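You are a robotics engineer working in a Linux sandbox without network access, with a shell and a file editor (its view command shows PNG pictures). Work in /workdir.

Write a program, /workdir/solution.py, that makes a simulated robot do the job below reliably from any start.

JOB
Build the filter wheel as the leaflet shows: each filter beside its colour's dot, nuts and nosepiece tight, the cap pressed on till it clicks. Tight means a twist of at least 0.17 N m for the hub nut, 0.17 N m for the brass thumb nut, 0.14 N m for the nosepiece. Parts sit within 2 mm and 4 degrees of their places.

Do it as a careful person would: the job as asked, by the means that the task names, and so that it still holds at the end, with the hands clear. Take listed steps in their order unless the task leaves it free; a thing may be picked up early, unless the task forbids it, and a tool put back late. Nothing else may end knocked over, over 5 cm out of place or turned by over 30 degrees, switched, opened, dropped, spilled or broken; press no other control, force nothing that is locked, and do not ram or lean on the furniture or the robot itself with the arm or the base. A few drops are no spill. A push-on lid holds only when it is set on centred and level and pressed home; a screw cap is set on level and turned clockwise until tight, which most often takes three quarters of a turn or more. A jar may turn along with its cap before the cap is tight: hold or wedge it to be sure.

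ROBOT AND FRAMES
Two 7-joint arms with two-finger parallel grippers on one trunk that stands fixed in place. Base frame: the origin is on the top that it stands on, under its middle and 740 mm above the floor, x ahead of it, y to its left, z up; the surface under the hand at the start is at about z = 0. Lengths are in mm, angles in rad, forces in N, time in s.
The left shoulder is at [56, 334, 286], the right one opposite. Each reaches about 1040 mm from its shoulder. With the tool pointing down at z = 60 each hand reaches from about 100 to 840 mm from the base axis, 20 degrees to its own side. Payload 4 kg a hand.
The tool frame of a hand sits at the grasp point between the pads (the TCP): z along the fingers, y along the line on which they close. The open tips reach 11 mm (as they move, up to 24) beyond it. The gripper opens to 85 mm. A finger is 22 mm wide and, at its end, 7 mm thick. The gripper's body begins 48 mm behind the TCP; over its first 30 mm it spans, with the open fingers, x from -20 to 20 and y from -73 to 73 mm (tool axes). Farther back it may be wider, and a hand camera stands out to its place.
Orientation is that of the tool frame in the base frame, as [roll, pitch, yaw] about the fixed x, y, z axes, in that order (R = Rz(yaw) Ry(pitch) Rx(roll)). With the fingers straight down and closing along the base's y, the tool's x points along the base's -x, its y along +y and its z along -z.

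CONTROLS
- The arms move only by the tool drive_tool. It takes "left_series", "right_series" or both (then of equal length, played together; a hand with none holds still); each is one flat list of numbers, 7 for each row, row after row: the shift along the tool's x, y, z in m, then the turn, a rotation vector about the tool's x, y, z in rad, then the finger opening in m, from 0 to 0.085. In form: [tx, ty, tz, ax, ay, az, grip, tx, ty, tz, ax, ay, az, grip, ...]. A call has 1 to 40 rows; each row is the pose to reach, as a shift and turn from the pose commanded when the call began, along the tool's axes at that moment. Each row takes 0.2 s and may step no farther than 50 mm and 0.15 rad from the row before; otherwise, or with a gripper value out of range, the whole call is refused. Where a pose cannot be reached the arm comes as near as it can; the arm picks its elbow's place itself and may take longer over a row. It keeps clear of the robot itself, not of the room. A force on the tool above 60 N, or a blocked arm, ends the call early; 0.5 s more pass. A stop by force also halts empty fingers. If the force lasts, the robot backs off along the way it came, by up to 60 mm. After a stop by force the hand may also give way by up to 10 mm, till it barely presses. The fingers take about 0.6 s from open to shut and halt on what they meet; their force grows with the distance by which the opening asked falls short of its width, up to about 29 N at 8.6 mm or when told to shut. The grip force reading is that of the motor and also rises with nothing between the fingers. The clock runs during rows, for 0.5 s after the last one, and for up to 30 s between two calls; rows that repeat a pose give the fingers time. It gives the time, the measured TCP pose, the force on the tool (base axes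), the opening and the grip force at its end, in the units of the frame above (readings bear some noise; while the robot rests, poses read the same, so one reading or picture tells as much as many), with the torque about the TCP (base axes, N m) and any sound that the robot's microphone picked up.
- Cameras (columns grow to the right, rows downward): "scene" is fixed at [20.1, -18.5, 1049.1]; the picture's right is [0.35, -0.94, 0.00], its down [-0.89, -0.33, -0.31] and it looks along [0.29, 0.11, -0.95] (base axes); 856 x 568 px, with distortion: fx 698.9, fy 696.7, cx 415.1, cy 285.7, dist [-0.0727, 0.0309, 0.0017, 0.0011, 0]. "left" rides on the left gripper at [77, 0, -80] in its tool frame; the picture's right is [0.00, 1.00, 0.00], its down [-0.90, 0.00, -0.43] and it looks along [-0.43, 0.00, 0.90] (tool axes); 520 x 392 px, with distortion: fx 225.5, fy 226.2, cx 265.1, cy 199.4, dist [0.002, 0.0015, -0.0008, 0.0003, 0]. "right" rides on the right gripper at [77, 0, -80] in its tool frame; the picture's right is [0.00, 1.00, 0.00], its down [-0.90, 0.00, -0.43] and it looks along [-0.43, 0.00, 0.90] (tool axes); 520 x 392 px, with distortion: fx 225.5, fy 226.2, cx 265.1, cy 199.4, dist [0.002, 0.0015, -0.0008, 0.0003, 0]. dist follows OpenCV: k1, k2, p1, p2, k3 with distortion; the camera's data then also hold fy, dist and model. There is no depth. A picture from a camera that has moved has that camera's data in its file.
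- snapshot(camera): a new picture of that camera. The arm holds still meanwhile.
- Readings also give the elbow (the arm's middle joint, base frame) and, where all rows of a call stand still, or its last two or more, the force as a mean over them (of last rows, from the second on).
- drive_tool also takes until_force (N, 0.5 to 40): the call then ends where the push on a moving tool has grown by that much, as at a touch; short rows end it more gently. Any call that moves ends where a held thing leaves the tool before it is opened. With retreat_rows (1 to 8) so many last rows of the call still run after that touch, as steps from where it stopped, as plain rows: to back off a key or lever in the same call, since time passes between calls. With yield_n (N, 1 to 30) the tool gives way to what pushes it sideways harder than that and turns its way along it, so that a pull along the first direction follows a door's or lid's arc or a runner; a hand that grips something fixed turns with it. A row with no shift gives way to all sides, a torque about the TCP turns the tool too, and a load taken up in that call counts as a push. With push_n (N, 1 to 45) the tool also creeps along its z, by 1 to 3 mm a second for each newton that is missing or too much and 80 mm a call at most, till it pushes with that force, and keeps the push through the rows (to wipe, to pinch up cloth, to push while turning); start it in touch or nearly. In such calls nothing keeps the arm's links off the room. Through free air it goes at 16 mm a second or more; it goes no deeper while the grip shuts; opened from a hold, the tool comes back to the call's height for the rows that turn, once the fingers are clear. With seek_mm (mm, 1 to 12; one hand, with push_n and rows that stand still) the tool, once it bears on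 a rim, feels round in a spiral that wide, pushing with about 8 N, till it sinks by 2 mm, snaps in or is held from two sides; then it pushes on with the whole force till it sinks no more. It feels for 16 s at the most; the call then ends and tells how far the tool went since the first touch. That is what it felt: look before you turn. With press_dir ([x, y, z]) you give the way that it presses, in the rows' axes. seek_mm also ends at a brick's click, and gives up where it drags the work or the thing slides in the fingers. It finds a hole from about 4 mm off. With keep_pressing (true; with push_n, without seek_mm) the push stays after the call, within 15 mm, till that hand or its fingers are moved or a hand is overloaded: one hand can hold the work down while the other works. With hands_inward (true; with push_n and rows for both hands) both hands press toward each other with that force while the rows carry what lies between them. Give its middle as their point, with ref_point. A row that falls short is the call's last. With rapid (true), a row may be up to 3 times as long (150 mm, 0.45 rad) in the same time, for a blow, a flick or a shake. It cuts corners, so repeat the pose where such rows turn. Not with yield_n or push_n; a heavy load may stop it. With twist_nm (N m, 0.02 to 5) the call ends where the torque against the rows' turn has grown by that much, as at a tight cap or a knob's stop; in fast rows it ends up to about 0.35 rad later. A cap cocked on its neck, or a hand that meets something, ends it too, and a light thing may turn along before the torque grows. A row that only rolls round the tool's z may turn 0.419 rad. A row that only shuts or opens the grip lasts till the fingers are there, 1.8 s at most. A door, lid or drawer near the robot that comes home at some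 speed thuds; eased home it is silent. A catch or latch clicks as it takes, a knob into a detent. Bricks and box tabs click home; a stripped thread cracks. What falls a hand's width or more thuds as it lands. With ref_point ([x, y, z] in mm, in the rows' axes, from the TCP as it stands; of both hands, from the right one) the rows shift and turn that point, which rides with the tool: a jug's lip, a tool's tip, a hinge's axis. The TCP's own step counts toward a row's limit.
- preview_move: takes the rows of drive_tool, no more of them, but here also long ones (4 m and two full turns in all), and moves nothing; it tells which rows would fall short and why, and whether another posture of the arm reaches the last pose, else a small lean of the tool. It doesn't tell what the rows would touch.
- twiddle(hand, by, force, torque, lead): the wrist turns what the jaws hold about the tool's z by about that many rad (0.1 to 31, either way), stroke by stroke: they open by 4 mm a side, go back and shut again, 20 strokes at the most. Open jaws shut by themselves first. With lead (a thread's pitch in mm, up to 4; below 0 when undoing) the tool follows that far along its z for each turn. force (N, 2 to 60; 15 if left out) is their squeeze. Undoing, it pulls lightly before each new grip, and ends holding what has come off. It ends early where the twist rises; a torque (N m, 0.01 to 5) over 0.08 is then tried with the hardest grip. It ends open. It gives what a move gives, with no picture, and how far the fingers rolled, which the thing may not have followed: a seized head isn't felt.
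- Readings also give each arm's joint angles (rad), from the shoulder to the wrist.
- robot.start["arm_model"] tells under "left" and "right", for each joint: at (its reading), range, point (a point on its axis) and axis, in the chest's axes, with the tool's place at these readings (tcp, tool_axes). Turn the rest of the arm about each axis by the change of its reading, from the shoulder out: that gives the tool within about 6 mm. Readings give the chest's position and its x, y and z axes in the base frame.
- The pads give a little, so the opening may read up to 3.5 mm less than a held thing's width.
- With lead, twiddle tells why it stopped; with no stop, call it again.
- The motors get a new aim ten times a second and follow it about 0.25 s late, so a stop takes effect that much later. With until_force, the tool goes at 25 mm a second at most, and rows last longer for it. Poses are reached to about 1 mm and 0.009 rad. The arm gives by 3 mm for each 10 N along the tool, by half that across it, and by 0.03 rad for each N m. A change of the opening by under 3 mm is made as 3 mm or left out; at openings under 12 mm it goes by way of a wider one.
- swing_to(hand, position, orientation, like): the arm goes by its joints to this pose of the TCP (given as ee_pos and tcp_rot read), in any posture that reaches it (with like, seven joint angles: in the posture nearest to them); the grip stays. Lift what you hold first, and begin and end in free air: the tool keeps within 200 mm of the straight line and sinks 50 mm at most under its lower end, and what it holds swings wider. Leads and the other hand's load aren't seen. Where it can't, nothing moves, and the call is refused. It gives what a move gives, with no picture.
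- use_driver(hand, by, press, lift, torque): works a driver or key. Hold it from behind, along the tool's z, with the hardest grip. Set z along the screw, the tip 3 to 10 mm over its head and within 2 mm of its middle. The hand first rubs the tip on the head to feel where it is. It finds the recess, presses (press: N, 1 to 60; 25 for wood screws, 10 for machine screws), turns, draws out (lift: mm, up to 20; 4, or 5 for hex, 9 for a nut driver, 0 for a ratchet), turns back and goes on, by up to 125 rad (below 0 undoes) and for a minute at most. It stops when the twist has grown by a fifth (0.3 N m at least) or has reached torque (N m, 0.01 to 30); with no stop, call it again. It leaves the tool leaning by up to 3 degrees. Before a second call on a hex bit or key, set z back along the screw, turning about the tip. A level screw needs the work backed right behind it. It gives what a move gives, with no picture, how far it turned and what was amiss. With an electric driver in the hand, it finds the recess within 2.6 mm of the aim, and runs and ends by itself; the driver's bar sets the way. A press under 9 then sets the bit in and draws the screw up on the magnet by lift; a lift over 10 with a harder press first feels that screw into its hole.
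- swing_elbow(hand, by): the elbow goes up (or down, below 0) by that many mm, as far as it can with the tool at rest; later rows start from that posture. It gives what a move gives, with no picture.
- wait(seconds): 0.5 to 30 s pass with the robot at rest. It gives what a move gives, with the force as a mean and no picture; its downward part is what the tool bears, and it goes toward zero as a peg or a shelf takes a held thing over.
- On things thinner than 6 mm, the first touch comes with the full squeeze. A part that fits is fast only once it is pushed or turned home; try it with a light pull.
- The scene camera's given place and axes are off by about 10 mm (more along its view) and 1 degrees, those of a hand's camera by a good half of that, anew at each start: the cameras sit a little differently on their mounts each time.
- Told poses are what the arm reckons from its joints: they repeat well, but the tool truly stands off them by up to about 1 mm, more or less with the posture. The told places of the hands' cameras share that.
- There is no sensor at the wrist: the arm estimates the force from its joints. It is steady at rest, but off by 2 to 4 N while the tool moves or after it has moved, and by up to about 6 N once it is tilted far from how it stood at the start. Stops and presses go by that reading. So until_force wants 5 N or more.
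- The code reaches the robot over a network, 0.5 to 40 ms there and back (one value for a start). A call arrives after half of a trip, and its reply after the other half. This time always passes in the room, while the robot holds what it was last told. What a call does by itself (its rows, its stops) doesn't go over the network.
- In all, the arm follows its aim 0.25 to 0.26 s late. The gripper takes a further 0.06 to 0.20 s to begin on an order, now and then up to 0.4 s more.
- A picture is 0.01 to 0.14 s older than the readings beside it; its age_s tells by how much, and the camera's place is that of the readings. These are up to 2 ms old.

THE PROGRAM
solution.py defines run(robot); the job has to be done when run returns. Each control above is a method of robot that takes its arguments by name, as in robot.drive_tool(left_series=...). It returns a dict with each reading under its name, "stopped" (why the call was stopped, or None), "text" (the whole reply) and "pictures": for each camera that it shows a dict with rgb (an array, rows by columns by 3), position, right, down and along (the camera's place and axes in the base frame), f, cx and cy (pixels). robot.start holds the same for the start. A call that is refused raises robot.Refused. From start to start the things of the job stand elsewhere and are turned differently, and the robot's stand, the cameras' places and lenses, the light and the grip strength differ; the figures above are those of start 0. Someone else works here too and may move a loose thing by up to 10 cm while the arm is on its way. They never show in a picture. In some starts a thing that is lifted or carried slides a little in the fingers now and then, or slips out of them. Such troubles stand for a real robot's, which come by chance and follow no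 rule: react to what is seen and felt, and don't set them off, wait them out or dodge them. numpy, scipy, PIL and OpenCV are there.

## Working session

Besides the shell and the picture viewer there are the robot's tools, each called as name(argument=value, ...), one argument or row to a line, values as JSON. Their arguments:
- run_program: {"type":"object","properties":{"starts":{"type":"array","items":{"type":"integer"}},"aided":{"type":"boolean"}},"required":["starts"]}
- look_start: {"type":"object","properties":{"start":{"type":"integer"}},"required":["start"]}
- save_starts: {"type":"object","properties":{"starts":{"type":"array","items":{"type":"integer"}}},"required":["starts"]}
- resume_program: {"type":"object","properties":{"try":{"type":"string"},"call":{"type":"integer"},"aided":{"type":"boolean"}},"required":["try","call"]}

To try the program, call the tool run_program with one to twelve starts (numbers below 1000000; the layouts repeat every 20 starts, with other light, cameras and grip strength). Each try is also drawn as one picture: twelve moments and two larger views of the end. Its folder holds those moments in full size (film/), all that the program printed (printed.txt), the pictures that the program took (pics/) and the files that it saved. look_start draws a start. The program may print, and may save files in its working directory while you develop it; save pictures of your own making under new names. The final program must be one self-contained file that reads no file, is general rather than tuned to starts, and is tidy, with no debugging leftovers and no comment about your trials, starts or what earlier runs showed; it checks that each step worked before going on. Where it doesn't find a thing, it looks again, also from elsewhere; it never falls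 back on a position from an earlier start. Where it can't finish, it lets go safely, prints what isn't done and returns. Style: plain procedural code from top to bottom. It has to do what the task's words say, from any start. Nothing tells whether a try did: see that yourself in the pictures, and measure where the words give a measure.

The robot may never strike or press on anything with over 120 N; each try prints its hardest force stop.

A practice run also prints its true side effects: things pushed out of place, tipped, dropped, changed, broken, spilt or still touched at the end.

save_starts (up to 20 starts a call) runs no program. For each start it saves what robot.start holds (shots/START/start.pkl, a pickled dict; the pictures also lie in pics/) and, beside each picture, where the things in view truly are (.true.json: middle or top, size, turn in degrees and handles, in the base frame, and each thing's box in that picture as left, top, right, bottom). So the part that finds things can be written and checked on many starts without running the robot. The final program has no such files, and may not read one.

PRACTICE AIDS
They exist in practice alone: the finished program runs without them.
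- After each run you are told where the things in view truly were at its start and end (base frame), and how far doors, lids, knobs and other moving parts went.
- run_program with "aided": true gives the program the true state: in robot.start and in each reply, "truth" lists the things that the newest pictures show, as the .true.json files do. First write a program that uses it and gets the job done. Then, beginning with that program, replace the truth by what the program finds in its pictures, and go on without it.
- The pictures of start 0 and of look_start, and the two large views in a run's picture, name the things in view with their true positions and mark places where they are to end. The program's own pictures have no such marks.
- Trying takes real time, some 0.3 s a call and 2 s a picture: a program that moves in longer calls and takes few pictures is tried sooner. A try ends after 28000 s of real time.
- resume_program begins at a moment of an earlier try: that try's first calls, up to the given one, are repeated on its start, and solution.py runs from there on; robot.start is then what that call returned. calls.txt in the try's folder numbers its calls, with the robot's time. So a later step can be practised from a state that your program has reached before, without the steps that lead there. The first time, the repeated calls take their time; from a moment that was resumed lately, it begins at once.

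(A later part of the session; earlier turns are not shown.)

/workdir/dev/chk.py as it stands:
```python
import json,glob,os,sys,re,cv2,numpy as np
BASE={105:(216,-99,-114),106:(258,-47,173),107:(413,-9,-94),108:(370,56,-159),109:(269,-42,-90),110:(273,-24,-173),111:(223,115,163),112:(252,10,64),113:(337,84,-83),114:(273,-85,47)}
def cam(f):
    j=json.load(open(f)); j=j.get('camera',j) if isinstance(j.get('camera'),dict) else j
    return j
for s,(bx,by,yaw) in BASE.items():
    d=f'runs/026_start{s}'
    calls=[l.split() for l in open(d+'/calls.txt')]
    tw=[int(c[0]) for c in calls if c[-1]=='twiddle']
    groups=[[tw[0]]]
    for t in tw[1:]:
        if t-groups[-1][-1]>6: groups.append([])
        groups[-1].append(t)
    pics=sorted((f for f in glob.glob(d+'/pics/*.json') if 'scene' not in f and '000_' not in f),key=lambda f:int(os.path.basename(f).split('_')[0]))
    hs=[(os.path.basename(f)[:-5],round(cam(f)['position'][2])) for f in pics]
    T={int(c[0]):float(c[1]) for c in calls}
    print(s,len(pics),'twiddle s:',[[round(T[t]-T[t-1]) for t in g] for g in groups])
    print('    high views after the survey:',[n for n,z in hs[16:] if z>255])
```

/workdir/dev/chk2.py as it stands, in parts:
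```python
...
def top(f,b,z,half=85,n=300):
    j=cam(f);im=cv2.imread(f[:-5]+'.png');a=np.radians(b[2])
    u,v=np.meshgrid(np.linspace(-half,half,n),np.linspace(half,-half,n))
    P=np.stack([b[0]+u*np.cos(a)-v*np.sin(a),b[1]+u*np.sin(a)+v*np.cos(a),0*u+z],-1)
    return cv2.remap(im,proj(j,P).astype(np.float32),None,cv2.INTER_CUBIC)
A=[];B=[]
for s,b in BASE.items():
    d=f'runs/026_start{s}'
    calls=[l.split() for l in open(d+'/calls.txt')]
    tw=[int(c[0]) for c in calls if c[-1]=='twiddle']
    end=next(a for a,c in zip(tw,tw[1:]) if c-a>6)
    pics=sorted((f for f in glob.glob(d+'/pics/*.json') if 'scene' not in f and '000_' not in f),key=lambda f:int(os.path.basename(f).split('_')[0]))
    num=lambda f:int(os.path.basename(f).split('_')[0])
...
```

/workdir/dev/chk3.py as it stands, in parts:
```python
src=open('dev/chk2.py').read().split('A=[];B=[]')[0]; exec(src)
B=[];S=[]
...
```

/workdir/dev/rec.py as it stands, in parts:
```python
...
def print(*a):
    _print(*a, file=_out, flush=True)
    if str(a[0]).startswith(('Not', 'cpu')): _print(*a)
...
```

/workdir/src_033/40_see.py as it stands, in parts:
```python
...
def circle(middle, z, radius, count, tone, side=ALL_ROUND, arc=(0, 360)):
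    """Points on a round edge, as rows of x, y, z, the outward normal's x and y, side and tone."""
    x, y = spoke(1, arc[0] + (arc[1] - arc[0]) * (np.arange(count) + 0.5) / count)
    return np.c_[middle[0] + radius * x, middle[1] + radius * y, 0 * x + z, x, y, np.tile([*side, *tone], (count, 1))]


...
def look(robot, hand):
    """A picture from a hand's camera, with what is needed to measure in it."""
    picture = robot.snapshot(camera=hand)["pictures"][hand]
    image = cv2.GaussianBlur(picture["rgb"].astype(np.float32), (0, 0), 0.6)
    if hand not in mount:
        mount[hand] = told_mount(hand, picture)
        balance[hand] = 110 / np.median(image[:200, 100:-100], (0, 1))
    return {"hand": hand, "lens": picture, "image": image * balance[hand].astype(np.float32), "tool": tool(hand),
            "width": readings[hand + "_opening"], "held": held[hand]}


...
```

run_program(
  starts=[125,126,127,128,129,130,131,132,133,134],
)

```text
start 125: the program ran to its end; ended at 1694 s after 601 calls; force stops 0; side effects: none; picture: runs/033_start125/film.png
truly, at the start (base frame, mm): drive base middle [217.0, -100.0, 31.0], turned -114.0 degrees; filter carousel middle [449.0, 51.0, 9.0], turned 169.0 degrees; red filter middle [222.0, 94.0, 8.0], turned 72.0 degrees; orange filter middle [277.0, 53.0, 8.0], turned -166.0 degrees; yellow filter middle [291.0, 107.0, 8.0], turned 139.0 degrees; green filter middle [349.0, 21.0, 8.0], turned 72.0 degrees; blue filter middle [141.0, 242.0, 8.0], turned -5.0 degrees; purple filter middle [263.0, 181.0, 8.0], turned -18.0 degrees; black keeper plate middle [209.0, -283.0, 7.0], turned 100.0 degrees; red wheel cover middle [431.0, -179.0, 24.0], turned 139.0 degrees; hub nut middle [320.0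, -384.0, 6.0], turned 105.0 degrees; brass thumb nut middle [448.0, -331.0, 6.0], turned 134.0 degrees; brass thumb nut middle [382.0, -360.0, 6.0], turned -104.0 degrees; nosepiece middle [480.0, 171.0, 20.0], turned 118.0 degrees; yellow dust cap middle [549.0, -396.0, 7.0], turned -121.0 degrees; filter wheel leaflet middle [655.0, -112.0, 133.0], turned -90.0 degrees
truly, at the end (base frame, mm): drive base middle [215.0, -99.0, 31.0], turned -114.0 degrees; red filter middle [179.0, -83.0, 29.0], turned 48.0 degrees; black keeper plate middle [215.0, -99.0, 44.0], turned -114.0 degrees; red wheel cover middle [216.0, -99.0, 42.0], turned -114.0 degrees; brass thumb nut middle [244.0, -34.0, 52.0], turned -140.0 degrees; brass thumb nut middle [186.0, -165.0, 52.0], turned -169.0 degrees; nosepiece middle [179.0, -83.0, 67.0], turned 109.0 degrees; yellow dust cap middle [179.0, -83.0, 83.0], turned -38.0 degrees
The filter wheel is built.

start 126: the program ran to its end; ended at 1517 s after 506 calls; force stops 0; side effects: none; picture: runs/033_start126/film.png
truly, at the start (base frame, mm): drive base middle [258.0, -47.0, 31.0], turned 173.0 degrees; filter carousel middle [451.0, 11.0, 9.0], turned 44.0 degrees; orange filter middle [343.0, 124.0, 8.0], turned -84.0 degrees; yellow filter middle [407.0, 218.0, 8.0], turned 75.0 degrees; green filter middle [224.0, 204.0, 8.0], turned -84.0 degrees; blue filter middle [236.0, 345.0, 8.0], turned 43.0 degrees; purple filter middle [257.0, 73.0, 8.0], turned -96.0 degrees; black keeper plate middle [288.0, -205.0, 7.0], turned 96.0 degrees; red wheel cover middle [464.0, -192.0, 24.0], turned -91.0 degrees; brass thumb nut middle [318.0, -307.0, 6.0], turned -53.0 degrees; brass thumb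 nut middle [424.0, -369.0, 6.0], turned -55.0 degrees; nosepiece middle [468.0, 263.0, 20.0], turned 114.0 degrees; yellow dust cap middle [487.0, -328.0, 7.0], turned 159.0 degrees; filter wheel leaflet middle [659.0, 0.0, 133.0], turned -90.0 degrees
truly, at the end (base frame, mm): drive base middle [258.0, -46.0, 31.0], turned 173.0 degrees; red filter middle [261.0, -7.0, 29.0], turned -96.0 degrees; black keeper plate middle [258.0, -46.0, 44.0], turned 173.0 degrees; red wheel cover middle [258.0, -46.0, 42.0], turned 173.0 degrees; brass thumb nut middle [186.0, -38.0, 52.0], turned -120.0 degrees; brass thumb nut middle [329.0, -55.0, 52.0], turned -65.0 degrees; nosepiece middle [263.0, -6.0, 67.0], turned 62.0 degrees; yellow dust cap middle [263.0, -6.0, 83.0], turned 135.0 degrees
The filter wheel is built.

start 127: the program ran to its end; ended at 1729 s after 645 calls; force stops 0; side effects: none; picture: runs/033_start127/film.png
truly, at the start (base frame, mm): drive base middle [414.0, -10.0, 31.0], turned -94.0 degrees; filter carousel middle [462.0, 191.0, 9.0], turned -69.0 degrees; red filter middle [237.0, 83.0, 8.0], turned 126.0 degrees; orange filter middle [304.0, 93.0, 8.0], turned -106.0 degrees; yellow filter middle [366.0, 307.0, 8.0], turned -113.0 degrees; green filter middle [320.0, 150.0, 8.0], turned -71.0 degrees; blue filter middle [193.0, 277.0, 8.0], turned 159.0 degrees; purple filter middle [174.0, 160.0, 8.0], turned 137.0 degrees; black keeper plate middle [83.0, -148.0, 7.0], turned 76.0 degrees; red wheel cover middle [480.0, -239.0, 24.0], turned -91.0 degrees; hub nut middle [325.0, -316.0, 6.0], turned 101.0 degrees; brass thumb nut middle [346.0, -222.0, 6.0], turned -76.0 degrees; brass thumb nut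 middle [302.0, -399.0, 6.0], turned 69.0 degrees; nosepiece middle [537.0, 377.0, 20.0], turned -138.0 degrees; yellow dust cap middle [409.0, -366.0, 7.0], turned 21.0 degrees; filter wheel leaflet middle [659.0, 0.0, 133.0], turned -90.0 degrees
truly, at the end (base frame, mm): drive base middle [414.0, -10.0, 31.0], turned -94.0 degrees; red filter middle [373.0, -7.0, 29.0], turned 107.0 degrees; black keeper plate middle [414.0, -10.0, 44.0], turned -94.0 degrees; red wheel cover middle [414.0, -10.0, 42.0], turned -94.0 degrees; brass thumb nut middle [408.0, -82.0, 52.0], turned -65.0 degrees; brass thumb nut middle [419.0, 62.0, 52.0], turned 163.0 degrees; nosepiece middle [374.0, -7.0, 67.0], turned 144.0 degrees; yellow dust cap middle [374.0, -7.0, 83.0], turned 62.0 degrees
The filter wheel is built.

start 128: the program ran to its end; ended at 1737 s after 645 calls; force stops 0; side effects: none; picture: runs/033_start128/film.png
truly, at the start (base frame, mm): drive base middle [370.0, 55.0, 31.0], turned -159.0 degrees; filter carousel middle [413.0, 272.0, 9.0], turned -17.0 degrees; orange filter middle [183.0, 145.0, 8.0], turned -30.0 degrees; yellow filter middle [252.0, 356.0, 8.0], turned 98.0 degrees; green filter middle [181.0, 196.0, 8.0], turned -101.0 degrees; blue filter middle [144.0, 321.0, 8.0], turned 93.0 degrees; purple filter middle [240.0, 270.0, 8.0], turned -3.0 degrees; black keeper plate middle [169.0, -13.0, 7.0], turned 59.0 degrees; red wheel cover middle [415.0, -148.0, 24.0], turned 105.0 degrees; hub nut middle [267.0, -149.0, 6.0], turned -69.0 degrees; brass thumb nut middle [195.0, -200.0, 6.0], turned -110.0 degrees; brass thumb nut middle [225.0, -307.0, 6.0], turned -114.0 degrees; nosepiece middle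 [309.0, 467.0, 20.0], turned -123.0 degrees; yellow dust cap middle [367.0, -320.0, 7.0], turned -176.0 degrees; filter wheel leaflet middle [609.0, 50.0, 133.0], turned -90.0 degrees
truly, at the end (base frame, mm): drive base middle [370.0, 56.0, 31.0], turned -159.0 degrees; red filter middle [354.0, 93.0, 29.0], turned 110.0 degrees; black keeper plate middle [370.0, 56.0, 44.0], turned -159.0 degrees; red wheel cover middle [370.0, 56.0, 42.0], turned -159.0 degrees; brass thumb nut middle [302.0, 30.0, 52.0], turned -85.0 degrees; brass thumb nut middle [437.0, 82.0, 52.0], turned -22.0 degrees; nosepiece middle [356.0, 93.0, 67.0], turned 137.0 degrees; yellow dust cap middle [356.0, 93.0, 83.0], turned -125.0 degrees
The filter wheel is built.

start 129: the program ran to its end; ended at 1778 s after 670 calls; force stops 0; side effects: none; picture: runs/033_start129/film.png
truly, at the start (base frame, mm): drive base middle [270.0, -42.0, 31.0], turned -90.0 degrees; filter carousel middle [366.0, 198.0, 9.0], turned 73.0 degrees; red filter middle [52.0, 170.0, 8.0], turned 103.0 degrees; orange filter middle [155.0, 34.0, 8.0], turned 158.0 degrees; yellow filter middle [179.0, 177.0, 8.0], turned -103.0 degrees; green filter middle [174.0, 96.0, 8.0], turned 86.0 degrees; blue filter middle [228.0, 295.0, 8.0], turned 21.0 degrees; purple filter middle [318.0, 91.0, 8.0], turned 104.0 degrees; black keeper plate middle [104.0, -157.0, 7.0], turned -28.0 degrees; red wheel cover middle [372.0, -254.0, 24.0], turned -92.0 degrees; hub nut middle [206.0, -189.0, 6.0], turned 1.0 degrees; brass thumb nut middle [219.0, -253.0, 6.0], turned -125.0 degrees; brass thumb nut middle [263.0, -251.0, 6.0], turned -162.0 degrees; nosepiece middle [248.0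, 367.0, 20.0], turned 110.0 degrees; yellow dust cap middle [420.0, -446.0, 7.0], turned 6.0 degrees; filter wheel leaflet middle [559.0, 0.0, 133.0], turned -90.0 degrees
truly, at the end (base frame, mm): drive base middle [268.0, -41.0, 31.0], turned -90.0 degrees; red wheel cover middle [268.0, -41.0, 42.0], turned -90.0 degrees; brass thumb nut middle [268.0, -113.0, 52.0], turned 135.0 degrees; brass thumb nut middle [268.0, 31.0, 52.0], turned 175.0 degrees; nosepiece middle [228.0, -41.0, 67.0], turned -7.0 degrees; yellow dust cap middle [228.0, -41.0, 83.0], turned 20.0 degrees
The filter wheel is built.

start 130: the program ran to its end; ended at 1702 s after 607 calls; force stops 0; side effects: none; picture: runs/033_start130/film.png
truly, at the start (base frame, mm): drive base middle [273.0, -24.0, 31.0], turned -173.0 degrees; filter carousel middle [450.0, 178.0, 9.0], turned -98.0 degrees; red filter middle [131.0, 177.0, 8.0], turned 74.0 degrees; orange filter middle [397.0, 10.0, 8.0], turned -77.0 degrees; yellow filter middle [375.0, 311.0, 8.0], turned -77.0 degrees; green filter middle [290.0, 165.0, 8.0], turned 25.0 degrees; blue filter middle [92.0, 224.0, 8.0], turned -179.0 degrees; purple filter middle [352.0, 160.0, 8.0], turned 60.0 degrees; black keeper plate middle [246.0, -229.0, 7.0], turned 36.0 degrees; red wheel cover middle [454.0, -178.0, 24.0], turned -95.0 degrees; hub nut middle [268.0, -385.0, 6.0], turned 1.0 degrees; brass thumb nut middle [192.0, -382.0, 6.0], turned -43.0 degrees; brass thumb nut middle [318.0, -345.0, 6.0], turned -63.0 degrees; nosepiece middle [468.0, 390.0, 20.0], turned 15.0 degrees; yellow dust cap middle [481.0, -330.0, 7.0], turned 66.0 degrees; filter wheel leaflet middle [659.0, 0.0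, 133.0], turned -90.0 degrees
truly, at the end (base frame, mm): drive base middle [273.0, -24.0, 31.0], turned -174.0 degrees; red filter middle [268.0, 16.0, 29.0], turned 35.0 degrees; black keeper plate middle [273.0, -24.0, 44.0], turned -174.0 degrees; red wheel cover middle [273.0, -24.0, 42.0], turned -174.0 degrees; brass thumb nut middle [344.0, -16.0, 52.0], turned 13.0 degrees; brass thumb nut middle [201.0, -32.0, 52.0], turned -112.0 degrees; nosepiece middle [268.0, 16.0, 67.0], turned -84.0 degrees; yellow dust cap middle [268.0, 16.0, 83.0], turned 73.0 degrees
The filter wheel is built.

start 131: the program ran to its end; ended at 1899 s after 687 calls; force stops 0; side effects: none; picture: runs/033_start131/film.png
truly, at the start (base frame, mm): drive base middle [223.0, 115.0, 31.0], turned 164.0 degrees; filter carousel middle [486.0, 529.0, 9.0], turned 7.0 degrees; red filter middle [451.0, 336.0, 8.0], turned -11.0 degrees; orange filter middle [458.0, 215.0, 8.0], turned 31.0 degrees; yellow filter middle [258.0, 327.0, 8.0], turned -135.0 degrees; green filter middle [261.0, 264.0, 8.0], turned -115.0 degrees; blue filter middle [318.0, 318.0, 8.0], turned -8.0 degrees; purple filter middle [520.0, 301.0, 8.0], turned 21.0 degrees; black keeper plate middle [308.0, -82.0, 7.0], turned -119.0 degrees; red wheel cover middle [471.0, 44.0, 24.0], turned 93.0 degrees; hub nut middle [126.0, -172.0, 6.0], turned -174.0 degrees; brass thumb nut middle [287.0, -252.0, 6.0], turned -166.0 degrees; brass thumb nut middle [424.0, -332.0, 6.0], turned -86.0 degrees; nosepiece middle [570.0, 388.0, 20.0], turned 131.0 degrees; yellow dust cap middle [450.0, -161.0, 7.0], turned 99.0 degrees; filter wheel leaflet middle [659.0, 100.0, 133.0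], turned -90.0 degrees
truly, at the end (base frame, mm): drive base middle [223.0, 115.0, 31.0], turned 163.0 degrees; red filter middle [235.0, 153.0, 30.0], turned -74.0 degrees; black keeper plate middle [223.0, 115.0, 44.0], turned 162.0 degrees; red wheel cover middle [223.0, 115.0, 42.0], turned 163.0 degrees; brass thumb nut middle [292.0, 94.0, 52.0], turned -118.0 degrees; brass thumb nut middle [154.0, 136.0, 52.0], turned -65.0 degrees; nosepiece middle [235.0, 154.0, 67.0], turned -6.0 degrees; yellow dust cap middle [235.0, 154.0, 83.0], turned 142.0 degrees
The filter wheel is built.

start 132: the program ran to its end; ended at 1712 s after 635 calls; force stops 0; side effects: none; picture: runs/033_start132/film.png
truly, at the start (base frame, mm): drive base middle [252.0, 10.0, 31.0], turned 64.0 degrees; filter carousel middle [460.0, 200.0, 9.0], turned -87.0 degrees; orange filter middle [440.0, 59.0, 8.0], turned -28.0 degrees; yellow filter middle [469.0, 299.0, 8.0], turned 122.0 degrees; green filter middle [245.0, 180.0, 8.0], turned 71.0 degrees; blue filter middle [344.0, 327.0, 8.0], turned -85.0 degrees; purple filter middle [354.0, 147.0, 8.0], turned 68.0 degrees; black keeper plate middle [217.0, -201.0, 7.0], turned -142.0 degrees; red wheel cover middle [453.0, -211.0, 24.0], turned 87.0 degrees; hub nut middle [268.0, -348.0, 6.0], turned 13.0 degrees; brass thumb nut middle [381.0, -333.0, 6.0], turned -66.0 degrees; brass thumb nut middle [279.0, -409.0, 6.0], turned -101.0 degrees; nosepiece middle [386.0, 410.0, 20.0], turned 7.0 degrees; yellow dust cap middle [363.0, -441.0, 7.0], turned -66.0 degrees; filter wheel leaflet middle [655.0, -18.0, 133.0], turned -90.0 degrees
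truly, at the end (base frame, mm): drive base middle [252.0, 10.0, 31.0], turned 63.0 degrees; red filter middle [288.0, -8.0, 29.0], turned -4.0 degrees; black keeper plate middle [252.0, 10.0, 44.0], turned 62.0 degrees; red wheel cover middle [251.0, 10.0, 42.0], turned 63.0 degrees; brass thumb nut middle [284.0, 74.0, 52.0], turned -66.0 degrees; brass thumb nut middle [219.0, -54.0, 52.0], turned -24.0 degrees; nosepiece middle [287.0, -8.0, 67.0], turned -30.0 degrees; yellow dust cap middle [287.0, -8.0, 83.0], turned -48.0 degrees
The filter wheel is built.

start 133: the program ran to its end; ended at 1704 s after 640 calls; force stops 0; side effects: none; picture: runs/033_start133/film.png
truly, at the start (base frame, mm): drive base middle [337.0, 84.0, 31.0], turned -83.0 degrees; filter carousel middle [411.0, 313.0, 9.0], turned -70.0 degrees; red filter middle [160.0, 238.0, 8.0], turned 57.0 degrees; orange filter middle [210.0, 167.0, 8.0], turned -96.0 degrees; yellow filter middle [229.0, 425.0, 8.0], turned -133.0 degrees; green filter middle [299.0, 231.0, 8.0], turned -52.0 degrees; blue filter middle [165.0, 323.0, 8.0], turned 108.0 degrees; purple filter middle [274.0, 317.0, 8.0], turned -116.0 degrees; black keeper plate middle [165.0, 20.0, 7.0], turned 175.0 degrees; red wheel cover middle [392.0, -115.0, 24.0], turned -82.0 degrees; brass thumb nut middle [353.0, -235.0, 6.0], turned -116.0 degrees; brass thumb nut middle [460.0, -318.0, 6.0], turned 135.0 degrees; nosepiece middle [510.0, 429.0, 20.0], turned -70.0 degrees; yellow dust cap middle [451.0, -246.0, 7.0], turned -17.0 degrees; filter wheel leaflet middle [600.0, 34.0, 133.0], turned -89.0 degrees
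truly, at the end (base frame, mm): drive base middle [336.0, 85.0, 31.0], turned -84.0 degrees; red wheel cover middle [336.0, 85.0, 42.0], turned -84.0 degrees; brass thumb nut middle [344.0, 13.0, 52.0], turned -98.0 degrees; brass thumb nut middle [328.0, 156.0, 52.0], turned -174.0 degrees; nosepiece middle [296.0, 81.0, 67.0], turned -93.0 degrees; yellow dust cap middle [296.0, 81.0, 83.0], turned 1.0 degrees
The filter wheel is built.

start 134: the program ran to its end; ended at 1458 s after 526 calls; force stops 0; side effects: none; picture: runs/033_start134/film.png
truly, at the start (base frame, mm): drive base middle [272.0, -86.0, 31.0], turned 47.0 degrees; filter carousel middle [444.0, 155.0, 9.0], turned -86.0 degrees; red filter middle [309.0, 115.0, 8.0], turned 167.0 degrees; orange filter middle [260.0, 109.0, 8.0], turned -14.0 degrees; yellow filter middle [402.0, 407.0, 8.0], turned 4.0 degrees; blue filter middle [361.0, 296.0, 8.0], turned 47.0 degrees; black keeper plate middle [414.0, -477.0, 7.0], turned 177.0 degrees; red wheel cover middle [462.0, -221.0, 24.0], turned -93.0 degrees; hub nut middle [272.0, -240.0, 6.0], turned -117.0 degrees; brass thumb nut middle [313.0, -291.0, 6.0], turned 75.0 degrees; brass thumb nut middle [215.0, -418.0, 6.0], turned -154.0 degrees; nosepiece middle [567.0, 337.0, 20.0], turned 136.0 degrees; yellow dust cap middle [475.0, -370.0, 7.0], turned -99.0 degrees; filter wheel leaflet middle [654.0, 15.0, 133.0], turned -89.0 degrees
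truly, at the end (base frame, mm): drive base middle [272.0, -85.0, 31.0], turned 47.0 degrees; red filter middle [302.0, -113.0, 29.0], turned 124.0 degrees; black keeper plate middle [272.0, -85.0, 44.0], turned 47.0 degrees; red wheel cover middle [272.0, -85.0, 42.0], turned 47.0 degrees; brass thumb nut middle [321.0, -33.0, 52.0], turned 72.0 degrees; brass thumb nut middle [223.0, -138.0, 52.0], turned -127.0 degrees; nosepiece middle [301.0, -112.0, 67.0], turned 33.0 degrees; yellow dust cap middle [301.0, -112.0, 83.0], turned -66.0 degrees
The filter wheel is built.
```

```bash
cd /workdir && md5sum solution.py final_033.py runs/033_start125/solution.py
```

```text
30e6802535c396782021ec80754f4502  solution.py
30e6802535c396782021ec80754f4502  final_033.py
30e6802535c396782021ec80754f4502  runs/033_start125/solution.py
```

run_program(
  starts=[135,136,137,138,139,140,141,142,143,144],
)

```text
start 135: the program ran to its end; ended at 1510 s after 538 calls; force stops 0; side effects: none; picture: runs/034_start135/film.png
truly, at the start (base frame, mm): drive base middle [398.0, 25.0, 31.0], turned -176.0 degrees; filter carousel middle [413.0, 244.0, 9.0], turned -66.0 degrees; red filter middle [138.0, 241.0, 8.0], turned 170.0 degrees; orange filter middle [305.0, 174.0, 8.0], turned -91.0 degrees; yellow filter middle [283.0, 363.0, 8.0], turned -37.0 degrees; green filter middle [251.0, 56.0, 8.0], turned 112.0 degrees; blue filter middle [283.0, 421.0, 8.0], turned -79.0 degrees; purple filter middle [207.0, 253.0, 8.0], turned -85.0 degrees; black keeper plate middle [138.0, 34.0, 7.0], turned 151.0 degrees; red wheel cover middle [405.0, -207.0, 24.0], turned -82.0 degrees; hub nut middle [66.0, -242.0, 6.0], turned -124.0 degrees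; brass thumb nut middle [220.0, -163.0, 6.0], turned -56.0 degrees; brass thumb nut middle [295.0, -408.0, 6.0], turned -152.0 degrees; nosepiece middle [429.0, 395.0, 20.0], turned -56.0 degrees; yellow dust cap middle [387.0, -384.0, 7.0], turned 1.0 degrees; filter wheel leaflet middle [603.0, 57.0, 133.0], turned -90.0 degrees
truly, at the end (base frame, mm): drive base middle [398.0, 26.0, 31.0], turned -176.0 degrees; red filter middle [395.0, 66.0, 29.0], turned -140.0 degrees; black keeper plate middle [398.0, 26.0, 44.0], turned -176.0 degrees; red wheel cover middle [398.0, 26.0, 42.0], turned -176.0 degrees; brass thumb nut middle [326.0, 20.0, 52.0], turned -25.0 degrees; brass thumb nut middle [470.0, 32.0, 52.0], turned -25.0 degrees; nosepiece middle [395.0, 66.0, 67.0], turned -143.0 degrees; yellow dust cap middle [395.0, 66.0, 83.0], turned 65.0 degrees
The filter wheel is built.

start 136: the program ran to its end; ended at 1783 s after 667 calls; force stops 0; side effects: none; picture: runs/034_start136/film.png
truly, at the start (base frame, mm): drive base middle [245.0, 9.0, 31.0], turned 164.0 degrees; filter carousel middle [454.0, 194.0, 9.0], turned -87.0 degrees; red filter middle [242.0, 218.0, 8.0], turned -100.0 degrees; orange filter middle [294.0, 188.0, 8.0], turned 72.0 degrees; yellow filter middle [379.0, 352.0, 8.0], turned 61.0 degrees; green filter middle [234.0, 144.0, 8.0], turned 35.0 degrees; blue filter middle [242.0, 271.0, 8.0], turned 173.0 degrees; purple filter middle [360.0, 205.0, 8.0], turned -73.0 degrees; black keeper plate middle [269.0, -175.0, 7.0], turned -84.0 degrees; red wheel cover middle [460.0, -21.0, 24.0], turned 81.0 degrees; hub nut middle [162.0, -249.0, 6.0], turned -117.0 degrees; brass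 thumb nut middle [364.0, -197.0, 6.0], turned 109.0 degrees; brass thumb nut middle [286.0, -367.0, 6.0], turned 22.0 degrees; nosepiece middle [498.0, 315.0, 20.0], turned 133.0 degrees; yellow dust cap middle [402.0, -309.0, 7.0], turned -34.0 degrees; filter wheel leaflet middle [649.0, 67.0, 133.0], turned -89.0 degrees
truly, at the end (base frame, mm): drive base middle [245.0, 10.0, 31.0], turned 163.0 degrees; red filter middle [257.0, 49.0, 29.0], turned -147.0 degrees; black keeper plate middle [245.0, 10.0, 44.0], turned 163.0 degrees; red wheel cover middle [245.0, 10.0, 42.0], turned 163.0 degrees; brass thumb nut middle [176.0, 31.0, 52.0], turned 74.0 degrees; brass thumb nut middle [314.0, -11.0, 52.0], turned 92.0 degrees; nosepiece middle [257.0, 48.0, 67.0], turned 102.0 degrees; yellow dust cap middle [257.0, 48.0, 83.0], turned 23.0 degrees
The filter wheel is built.

start 137: the program ran to its end; ended at 1537 s after 580 calls; force stops 0; side effects: none; picture: runs/034_start137/film.png
truly, at the start (base frame, mm): drive base middle [378.0, -53.0, 31.0], turned -54.0 degrees; filter carousel middle [408.0, 143.0, 9.0], turned -73.0 degrees; red filter middle [197.0, 188.0, 8.0], turned -83.0 degrees; orange filter middle [221.0, -49.0, 8.0], turned 0.0 degrees; yellow filter middle [410.0, 258.0, 8.0], turned 98.0 degrees; green filter middle [192.0, 129.0, 8.0], turned 39.0 degrees; blue filter middle [273.0, 343.0, 8.0], turned 150.0 degrees; purple filter middle [291.0, 185.0, 8.0], turned -115.0 degrees; black keeper plate middle [115.0, -23.0, 7.0], turned -179.0 degrees; red wheel cover middle [398.0, -263.0, 24.0], turned -94.0 degrees; hub nut middle [252.0, -386.0, 6.0], turned 79.0 degrees; brass thumb nut middle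 [295.0, -243.0, 6.0], turned -75.0 degrees; brass thumb nut middle [299.0, -431.0, 6.0], turned -79.0 degrees; nosepiece middle [497.0, 290.0, 20.0], turned 58.0 degrees; yellow dust cap middle [492.0, -393.0, 7.0], turned 9.0 degrees; filter wheel leaflet middle [609.0, -50.0, 133.0], turned -90.0 degrees
truly, at the end (base frame, mm): drive base middle [378.0, -53.0, 31.0], turned -54.0 degrees; red filter middle [345.0, -77.0, 29.0], turned -123.0 degrees; black keeper plate middle [378.0, -53.0, 44.0], turned -54.0 degrees; red wheel cover middle [378.0, -53.0, 42.0], turned -54.0 degrees; brass thumb nut middle [336.0, 5.0, 52.0], turned 22.0 degrees; brass thumb nut middle [420.0, -111.0, 52.0], turned -73.0 degrees; nosepiece middle [346.0, -76.0, 67.0], turned 50.0 degrees; yellow dust cap middle [346.0, -76.0, 83.0], turned 45.0 degrees
The filter wheel is built.

start 138: the program ran to its end; ended at 1888 s after 677 calls; force stops 0; side effects: none; picture: runs/034_start138/film.png
truly, at the start (base frame, mm): drive base middle [336.0, -9.0, 31.0], turned 171.0 degrees; filter carousel middle [419.0, 201.0, 9.0], turned -119.0 degrees; red filter middle [270.0, 282.0, 8.0], turned 135.0 degrees; orange filter middle [201.0, 70.0, 8.0], turned -75.0 degrees; yellow filter middle [452.0, 356.0, 8.0], turned 50.0 degrees; green filter middle [114.0, 52.0, 8.0], turned -76.0 degrees; blue filter middle [176.0, 321.0, 8.0], turned -78.0 degrees; purple filter middle [240.0, 158.0, 8.0], turned -103.0 degrees; black keeper plate middle [196.0, -190.0, 7.0], turned 18.0 degrees; red wheel cover middle [419.0, -231.0, 24.0], turned -89.0 degrees; hub nut middle [307.0, -228.0, 6.0], turned -105.0 degrees; brass thumb nut middle [311.0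, -289.0, 6.0], turned 115.0 degrees; brass thumb nut middle [334.0, -398.0, 6.0], turned 125.0 degrees; nosepiece middle [356.0, 426.0, 20.0], turned -113.0 degrees; yellow dust cap middle [414.0, -452.0, 7.0], turned 27.0 degrees; filter wheel leaflet middle [609.0, 0.0, 133.0], turned -90.0 degrees
truly, at the end (base frame, mm): drive base middle [336.0, -10.0, 31.0], turned 171.0 degrees; red filter middle [343.0, 30.0, 30.0], turned 110.0 degrees; black keeper plate middle [336.0, -9.0, 44.0], turned 170.0 degrees; red wheel cover middle [337.0, -9.0, 42.0], turned 170.0 degrees; brass thumb nut middle [265.0, 2.0, 52.0], turned 29.0 degrees; brass thumb nut middle [408.0, -21.0, 52.0], turned 130.0 degrees; nosepiece middle [343.0, 30.0, 67.0], turned 135.0 degrees; yellow dust cap middle [343.0, 30.0, 83.0], turned 32.0 degrees
The filter wheel is built.

start 139: the program ran to its end; ended at 1677 s after 588 calls; force stops 0; side effects: none; picture: runs/034_start139/film.png
truly, at the start (base frame, mm): drive base middle [307.0, 57.0, 31.0], turned 23.0 degrees; filter carousel middle [471.0, 246.0, 9.0], turned -74.0 degrees; red filter middle [153.0, 214.0, 8.0], turned 179.0 degrees; orange filter middle [335.0, 202.0, 8.0], turned -146.0 degrees; yellow filter middle [477.0, 355.0, 8.0], turned 79.0 degrees; green filter middle [231.0, 208.0, 8.0], turned -54.0 degrees; blue filter middle [345.0, 373.0, 8.0], turned 122.0 degrees; purple filter middle [319.0, 258.0, 8.0], turned -131.0 degrees; black keeper plate middle [201.0, -143.0, 7.0], turned 105.0 degrees; red wheel cover middle [433.0, -144.0, 24.0], turned -91.0 degrees; hub nut middle [237.0, -333.0, 6.0], turned -124.0 degrees; brass thumb nut middle [338.0, -292.0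, 6.0], turned -68.0 degrees; brass thumb nut middle [312.0, -343.0, 6.0], turned -104.0 degrees; nosepiece middle [383.0, 436.0, 20.0], turned 14.0 degrees; yellow dust cap middle [488.0, -341.0, 7.0], turned 48.0 degrees; filter wheel leaflet middle [659.0, 50.0, 133.0], turned -90.0 degrees
truly, at the end (base frame, mm): drive base middle [307.0, 57.0, 31.0], turned 23.0 degrees; red filter middle [322.0, 20.0, 30.0], turned 172.0 degrees; black keeper plate middle [306.0, 57.0, 44.0], turned 22.0 degrees; red wheel cover middle [307.0, 57.0, 42.0], turned 23.0 degrees; brass thumb nut middle [373.0, 85.0, 52.0], turned -123.0 degrees; brass thumb nut middle [240.0, 29.0, 52.0], turned -101.0 degrees; nosepiece middle [322.0, 20.0, 67.0], turned -72.0 degrees; yellow dust cap middle [322.0, 20.0, 83.0], turned 26.0 degrees
The filter wheel is built.

start 140: the program ran to its end; ended at 1499 s after 500 calls; force stops 0; side effects: none; picture: runs/034_start140/film.png
truly, at the start (base frame, mm): drive base middle [413.0, 75.0, 31.0], turned 7.0 degrees; filter carousel middle [448.0, 281.0, 9.0], turned -66.0 degrees; orange filter middle [331.0, 207.0, 8.0], turned 76.0 degrees; yellow filter middle [300.0, 408.0, 8.0], turned -97.0 degrees; green filter middle [216.0, 222.0, 8.0], turned -153.0 degrees; blue filter middle [233.0, 335.0, 8.0], turned 31.0 degrees; purple filter middle [301.0, 276.0, 8.0], turned 107.0 degrees; black keeper plate middle [228.0, -321.0, 7.0], turned 101.0 degrees; red wheel cover middle [455.0, -143.0, 24.0], turned -87.0 degrees; brass thumb nut middle [317.0, -145.0, 6.0], turned -57.0 degrees; brass thumb nut middle [360.0, -242.0, 6.0], turned 9.0 degrees; nosepiece middle [403.0, 454.0, 20.0],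 turned 169.0 degrees; yellow dust cap middle [348.0, -317.0, 7.0], turned -149.0 degrees; filter wheel leaflet middle [652.0, 76.0, 133.0], turned -88.0 degrees
truly, at the end (base frame, mm): drive base middle [413.0, 75.0, 31.0], turned 7.0 degrees; red filter middle [418.0, 35.0, 29.0], turned -111.0 degrees; black keeper plate middle [413.0, 75.0, 44.0], turned 6.0 degrees; red wheel cover middle [413.0, 75.0, 42.0], turned 7.0 degrees; brass thumb nut middle [484.0, 84.0, 52.0], turned -104.0 degrees; brass thumb nut middle [341.0, 66.0, 52.0], turned -23.0 degrees; nosepiece middle [418.0, 36.0, 67.0], turned 88.0 degrees; yellow dust cap middle [418.0, 36.0, 83.0], turned -97.0 degrees
The filter wheel is built.

start 141: the program ran to its end; ended at 1694 s after 624 calls; force stops 0; side effects: none; picture: runs/034_start141/film.png
truly, at the start (base frame, mm): drive base middle [402.0, -40.0, 31.0], turned -76.0 degrees; filter carousel middle [443.0, 160.0, 9.0], turned 90.0 degrees; red filter middle [259.0, 152.0, 8.0], turned -121.0 degrees; orange filter middle [317.0, 111.0, 8.0], turned -12.0 degrees; yellow filter middle [293.0, 257.0, 8.0], turned 158.0 degrees; green filter middle [226.0, -69.0, 8.0], turned -137.0 degrees; blue filter middle [145.0, 115.0, 8.0], turned 26.0 degrees; purple filter middle [348.0, 245.0, 8.0], turned 128.0 degrees; black keeper plate middle [190.0, -223.0, 7.0], turned 165.0 degrees; red wheel cover middle [446.0, -249.0, 24.0], turned -91.0 degrees; hub nut middle [215.0, -408.0, 6.0], turned 58.0 degrees; brass thumb nut middle [290.0, -360.0, 6.0], turned -101.0 degrees; brass thumb nut middle [343.0, -385.0, 6.0], turned -82.0 degrees; nosepiece middle [394.0, 310.0, 20.0], turned 77.0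 degrees; yellow dust cap middle [359.0, -503.0, 7.0], turned -143.0 degrees; filter wheel leaflet middle [650.0, -37.0, 133.0], turned -88.0 degrees
truly, at the end (base frame, mm): drive base middle [401.0, -40.0, 31.0], turned -76.0 degrees; red filter middle [362.0, -50.0, 29.0], turned -95.0 degrees; black keeper plate middle [401.0, -41.0, 44.0], turned -76.0 degrees; red wheel cover middle [401.0, -40.0, 42.0], turned -76.0 degrees; brass thumb nut middle [383.0, 30.0, 52.0], turned -66.0 degrees; brass thumb nut middle [419.0, -110.0, 52.0], turned -18.0 degrees; nosepiece middle [363.0, -50.0, 67.0], turned 76.0 degrees; yellow dust cap middle [363.0, -50.0, 83.0], turned -149.0 degrees
The filter wheel is built.

start 142: the program ran to its end; ended at 1588 s after 572 calls; force stops 0; side effects: none; picture: runs/034_start142/film.png
truly, at the start (base frame, mm): drive base middle [410.0, 36.0, 31.0], turned 3.0 degrees; filter carousel middle [429.0, 207.0, 9.0], turned -5.0 degrees; red filter middle [120.0, 139.0, 8.0], turned -117.0 degrees; orange filter middle [162.0, 1.0, 8.0], turned -85.0 degrees; yellow filter middle [182.0, 225.0, 8.0], turned -5.0 degrees; green filter middle [218.0, 142.0, 8.0], turned -82.0 degrees; blue filter middle [264.0, 261.0, 8.0], turned -154.0 degrees; purple filter middle [334.0, 175.0, 8.0], turned -92.0 degrees; black keeper plate middle [205.0, -180.0, 7.0], turned 43.0 degrees; red wheel cover middle [404.0, -190.0, 24.0], turned -99.0 degrees; hub nut middle [320.0, -353.0, 6.0], turned -109.0 degrees; brass thumb nut middle [178.0, -290.0, 6.0], turned 73.0 degrees; brass thumb nut middle [228.0, -469.0, 6.0], turned -98.0 degrees; nosepiece middle [407.0, 377.0, 20.0], turned 150.0 degrees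; yellow dust cap middle [502.0, -352.0, 7.0], turned 71.0 degrees; filter wheel leaflet middle [609.0, 0.0, 133.0], turned -90.0 degrees
truly, at the end (base frame, mm): drive base middle [410.0, 36.0, 31.0], turned 3.0 degrees; red filter middle [413.0, -4.0, 29.0], turned -144.0 degrees; black keeper plate middle [410.0, 36.0, 44.0], turned 2.0 degrees; red wheel cover middle [411.0, 36.0, 42.0], turned 3.0 degrees; brass thumb nut middle [482.0, 40.0, 52.0], turned 24.0 degrees; brass thumb nut middle [339.0, 33.0, 52.0], turned -13.0 degrees; nosepiece middle [413.0, -3.0, 67.0], turned 79.0 degrees; yellow dust cap middle [413.0, -3.0, 83.0], turned 118.0 degrees
The filter wheel is built.

start 143: the program ran to its end; ended at 1571 s after 558 calls; force stops 0; side effects: none; picture: runs/034_start143/film.png
truly, at the start (base frame, mm): drive base middle [358.0, 30.0, 31.0], turned -91.0 degrees; filter carousel middle [426.0, 301.0, 9.0], turned 168.0 degrees; orange filter middle [280.0, 170.0, 8.0], turned 168.0 degrees; yellow filter middle [322.0, 260.0, 8.0], turned 49.0 degrees; green filter middle [206.0, 76.0, 8.0], turned 116.0 degrees; blue filter middle [254.0, 329.0, 8.0], turned 43.0 degrees; purple filter middle [192.0, 146.0, 8.0], turned -164.0 degrees; black keeper plate middle [162.0, -97.0, 7.0], turned -131.0 degrees; red wheel cover middle [407.0, -152.0, 24.0], turned -88.0 degrees; hub nut middle [349.0, -315.0, 6.0], turned -63.0 degrees; brass thumb nut middle [298.0, -192.0, 6.0], turned -24.0 degrees; nosepiece middle [286.0, 384.0, 20.0], turned -10.0 degrees; yellow dust cap middle [416.0, -287.0, 7.0], turned 60.0 degrees; filter wheel leaflet middle [609.0, 50.0, 133.0], turned -90.0 degrees
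truly, at the end (base frame, mm): drive base middle [356.0, 31.0, 31.0], turned -91.0 degrees; red filter middle [316.0, 31.0, 29.0], turned 31.0 degrees; black keeper plate middle [357.0, 31.0, 44.0], turned -91.0 degrees; red wheel cover middle [357.0, 31.0, 42.0], turned -91.0 degrees; brass thumb nut middle [355.0, -41.0, 52.0], turned -19.0 degrees; brass thumb nut middle [357.0, 103.0, 52.0], turned 32.0 degrees; nosepiece middle [317.0, 32.0, 67.0], turned -30.0 degrees; yellow dust cap middle [317.0, 32.0, 83.0], turned 103.0 degrees
The filter wheel is built.

start 144: the program ran to its end; ended at 1625 s after 585 calls; force stops 0; side effects: none; picture: runs/034_start144/film.png
truly, at the start (base frame, mm): drive base middle [274.0, -99.0, 31.0], turned -46.0 degrees; filter carousel middle [502.0, 328.0, 9.0], turned -85.0 degrees; red filter middle [267.0, 138.0, 8.0], turned -17.0 degrees; orange filter middle [346.0, 41.0, 8.0], turned -175.0 degrees; yellow filter middle [321.0, 322.0, 8.0], turned -122.0 degrees; green filter middle [389.0, 148.0, 8.0], turned -73.0 degrees; blue filter middle [91.0, 224.0, 8.0], turned 57.0 degrees; purple filter middle [349.0, 247.0, 8.0], turned 41.0 degrees; black keeper plate middle [186.0, -345.0, 7.0], turned -3.0 degrees; red wheel cover middle [466.0, -187.0, 24.0], turned -86.0 degrees; hub nut middle [230.0, -247.0, 6.0], turned -94.0 degrees; brass thumb nut middle [347.0, -241.0, 6.0], turned 43.0 degrees; brass thumb nut middle [338.0, -289.0, 6.0], turned -76.0 degrees; nosepiece middle [381.0, 383.0, 20.0], turned -66.0 degrees; yellow dust cap middle [641.0, -319.0, 7.0], turned 177.0 degrees; filter wheel leaflet middle [659.0, 0.0, 133.0], turned -90.0 degrees
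truly, at the end (base frame, mm): drive base middle [273.0, -99.0, 31.0], turned -46.0 degrees; red filter middle [245.0, -127.0, 29.0], turned -48.0 degrees; black keeper plate middle [274.0, -98.0, 44.0], turned -53.0 degrees; red wheel cover middle [274.0, -98.0, 42.0], turned -46.0 degrees; brass thumb nut middle [324.0, -150.0, 52.0], turned -37.0 degrees; brass thumb nut middle [223.0, -47.0, 52.0], turned 29.0 degrees; nosepiece middle [245.0, -126.0, 67.0], turned 159.0 degrees; yellow dust cap middle [245.0, -126.0, 83.0], turned -77.0 degrees
The filter wheel is built.
```

```bash
cd /workdir && cat > dev/chk4.py <<'EOF'
src=open('dev/chk2.py').read().split('A=[];B=[]')[0]; exec(src)
d='runs/034_start144';b=(273.5,-99,-46)
calls=[l.split() for l in open(d+'/calls.txt')]
tw=[int(c[0]) for c in calls if c[-1]=='twiddle']
snaps=[int(c[0]) for c in calls if c[-1]=='snapshot']
pics=sorted((f for f in glob.glob(d+'/pics/*.json') if 'scene' not in f and '000_' not in f),key=lambda f:int(os.path.basename(f).split('_')[0]))
print(tw)
T={int(c[0]):float(c[1]) for c in calls}
print(' '.join('%d%s%.1f'%(int(c[0]),c[-1][0:2],T[int(c[0])]-T[int(c[0])-1]) for c in calls[tw[0]-40:tw[0]+135]))
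k=next(i for i,n in enumerate(snaps) if n>tw[0])
B=[]
for i in range(k-9,k+11):
    t=top(pics[i],b,42,80,256);t=np.clip(255*(t/255.)**.7,0,255).astype(np.uint8)
    for a in range(30,390,60): cv2.circle(t,(int(128+1.6*40*np.cos(np.radians(a))),int(128-1.6*40*np.sin(np.radians(a)))),2,(255,255,255),-1)
    cv2.putText(t,'call %d'%snaps[i],(3,16),0,.55,(0,255,255),2);B.append(t)
cv2.imwrite('v/k144.png',np.vstack([np.hstack(B[i:i+5]) for i in range(0,20,5)]))
EOF
python3 dev/chk4.py
```

```text
[285, 287, 289, 291, 293, 295, 297, 362, 364, 366, 368, 370, 372, 374, 430, 432, 435, 438, 441, 444, 446, 523, 526, 529, 531]
246dr8.2 247dr2.5 248sn0.0 249dr2.0 250sn0.0 251dr1.4 252dr1.3 253sn0.1 254dr1.1 255dr5.9 256sw1.2 257sn0.0 258dr2.0 259sn0.0 260dr1.1 261dr0.9 262dr0.9 263dr1.0 264dr3.5 265dr1.3 266dr1.3 267sn0.1 268dr1.3 269sn0.1 270dr2.0 271sn0.0 272dr2.4 273sn0.1 274dr1.4 275dr1.1 276sn0.0 277dr1.2 278dr4.4 279sn0.1 280dr1.8 281sn0.0 282dr1.0 283dr1.0 284dr2.1 285tw23.2 286dr6.2 287tw23.5 288dr6.1 289tw25.3 290dr6.1 291tw23.5 292dr6.2 293tw23.5 294dr6.1 295tw33.7 296dr4.1 297tw12.6 298dr1.1 299dr1.5 300dr1.4 301dr1.0 302dr1.3 303dr1.3 304dr1.2 305dr1.3 306dr4.4 307dr1.3 308dr1.1 309dr1.6 310dr1.3 311dr0.9 312dr1.3 313dr1.2 314dr1.1 315dr1.3 316dr1.0 317dr1.3 318dr1.2 319dr1.3 320dr1.3 321sn0.1 322dr1.3 323sn0.0 324dr5.7 325dr2.9 326sn0.1 327dr2.0 328sn0.0 329dr1.6 330dr1.3 331sn0.1 332dr1.1 333dr6.2 334sn0.0 335dr2.2 336sn0.0 337dr1.1 338dr0.9 339dr1.0 340dr3.5 341dr1.1 342dr1.4 343sn0.0 344dr1.3 345sn0.1 346dr1.9 347sn0.1 348dr2.6 349sn0.0 350dr1.6 351dr1.4 352sn0.0 353dr1.2 354dr2.6 355sn0.0 356dr1.8 357sn0.0 358dr1.1 359dr0.9 360dr1.0 361dr2.4 362tw23.2 363dr6.2 364tw23.5 365dr6.2 366tw23.5 367dr6.2 368tw23.6 369dr6.1 370tw23.6 371dr6.1 372tw32.4 373dr4.3 374tw12.4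 375dr0.9 376dr1.5 377dr1.2 378dr8.7 379dr1.3 380dr1.2 381dr2.3 382dr1.1 383dr6.8 384dr1.3 385dr1.2 386dr1.9 387dr1.1 388dr1.0 389dr1.3 390dr1.1 391dr1.2 392dr1.3 393dr3.3 394dr1.3 395dr1.3 396dr1.4 397dr1.1 398dr3.0 399dr1.3 400dr1.2 401dr1.3 402dr1.3 403dr1.4 404dr1.3 405dr1.2 406dr1.1 407dr1.4 408sn0.0 409dr1.3 410sn0.1 411dr1.8 412sn0.1 413dr2.5 414sn0.0 415dr1.6 416dr1.4 417sn0.0 418dr1.1 419dr3.9 420sw1.3
```

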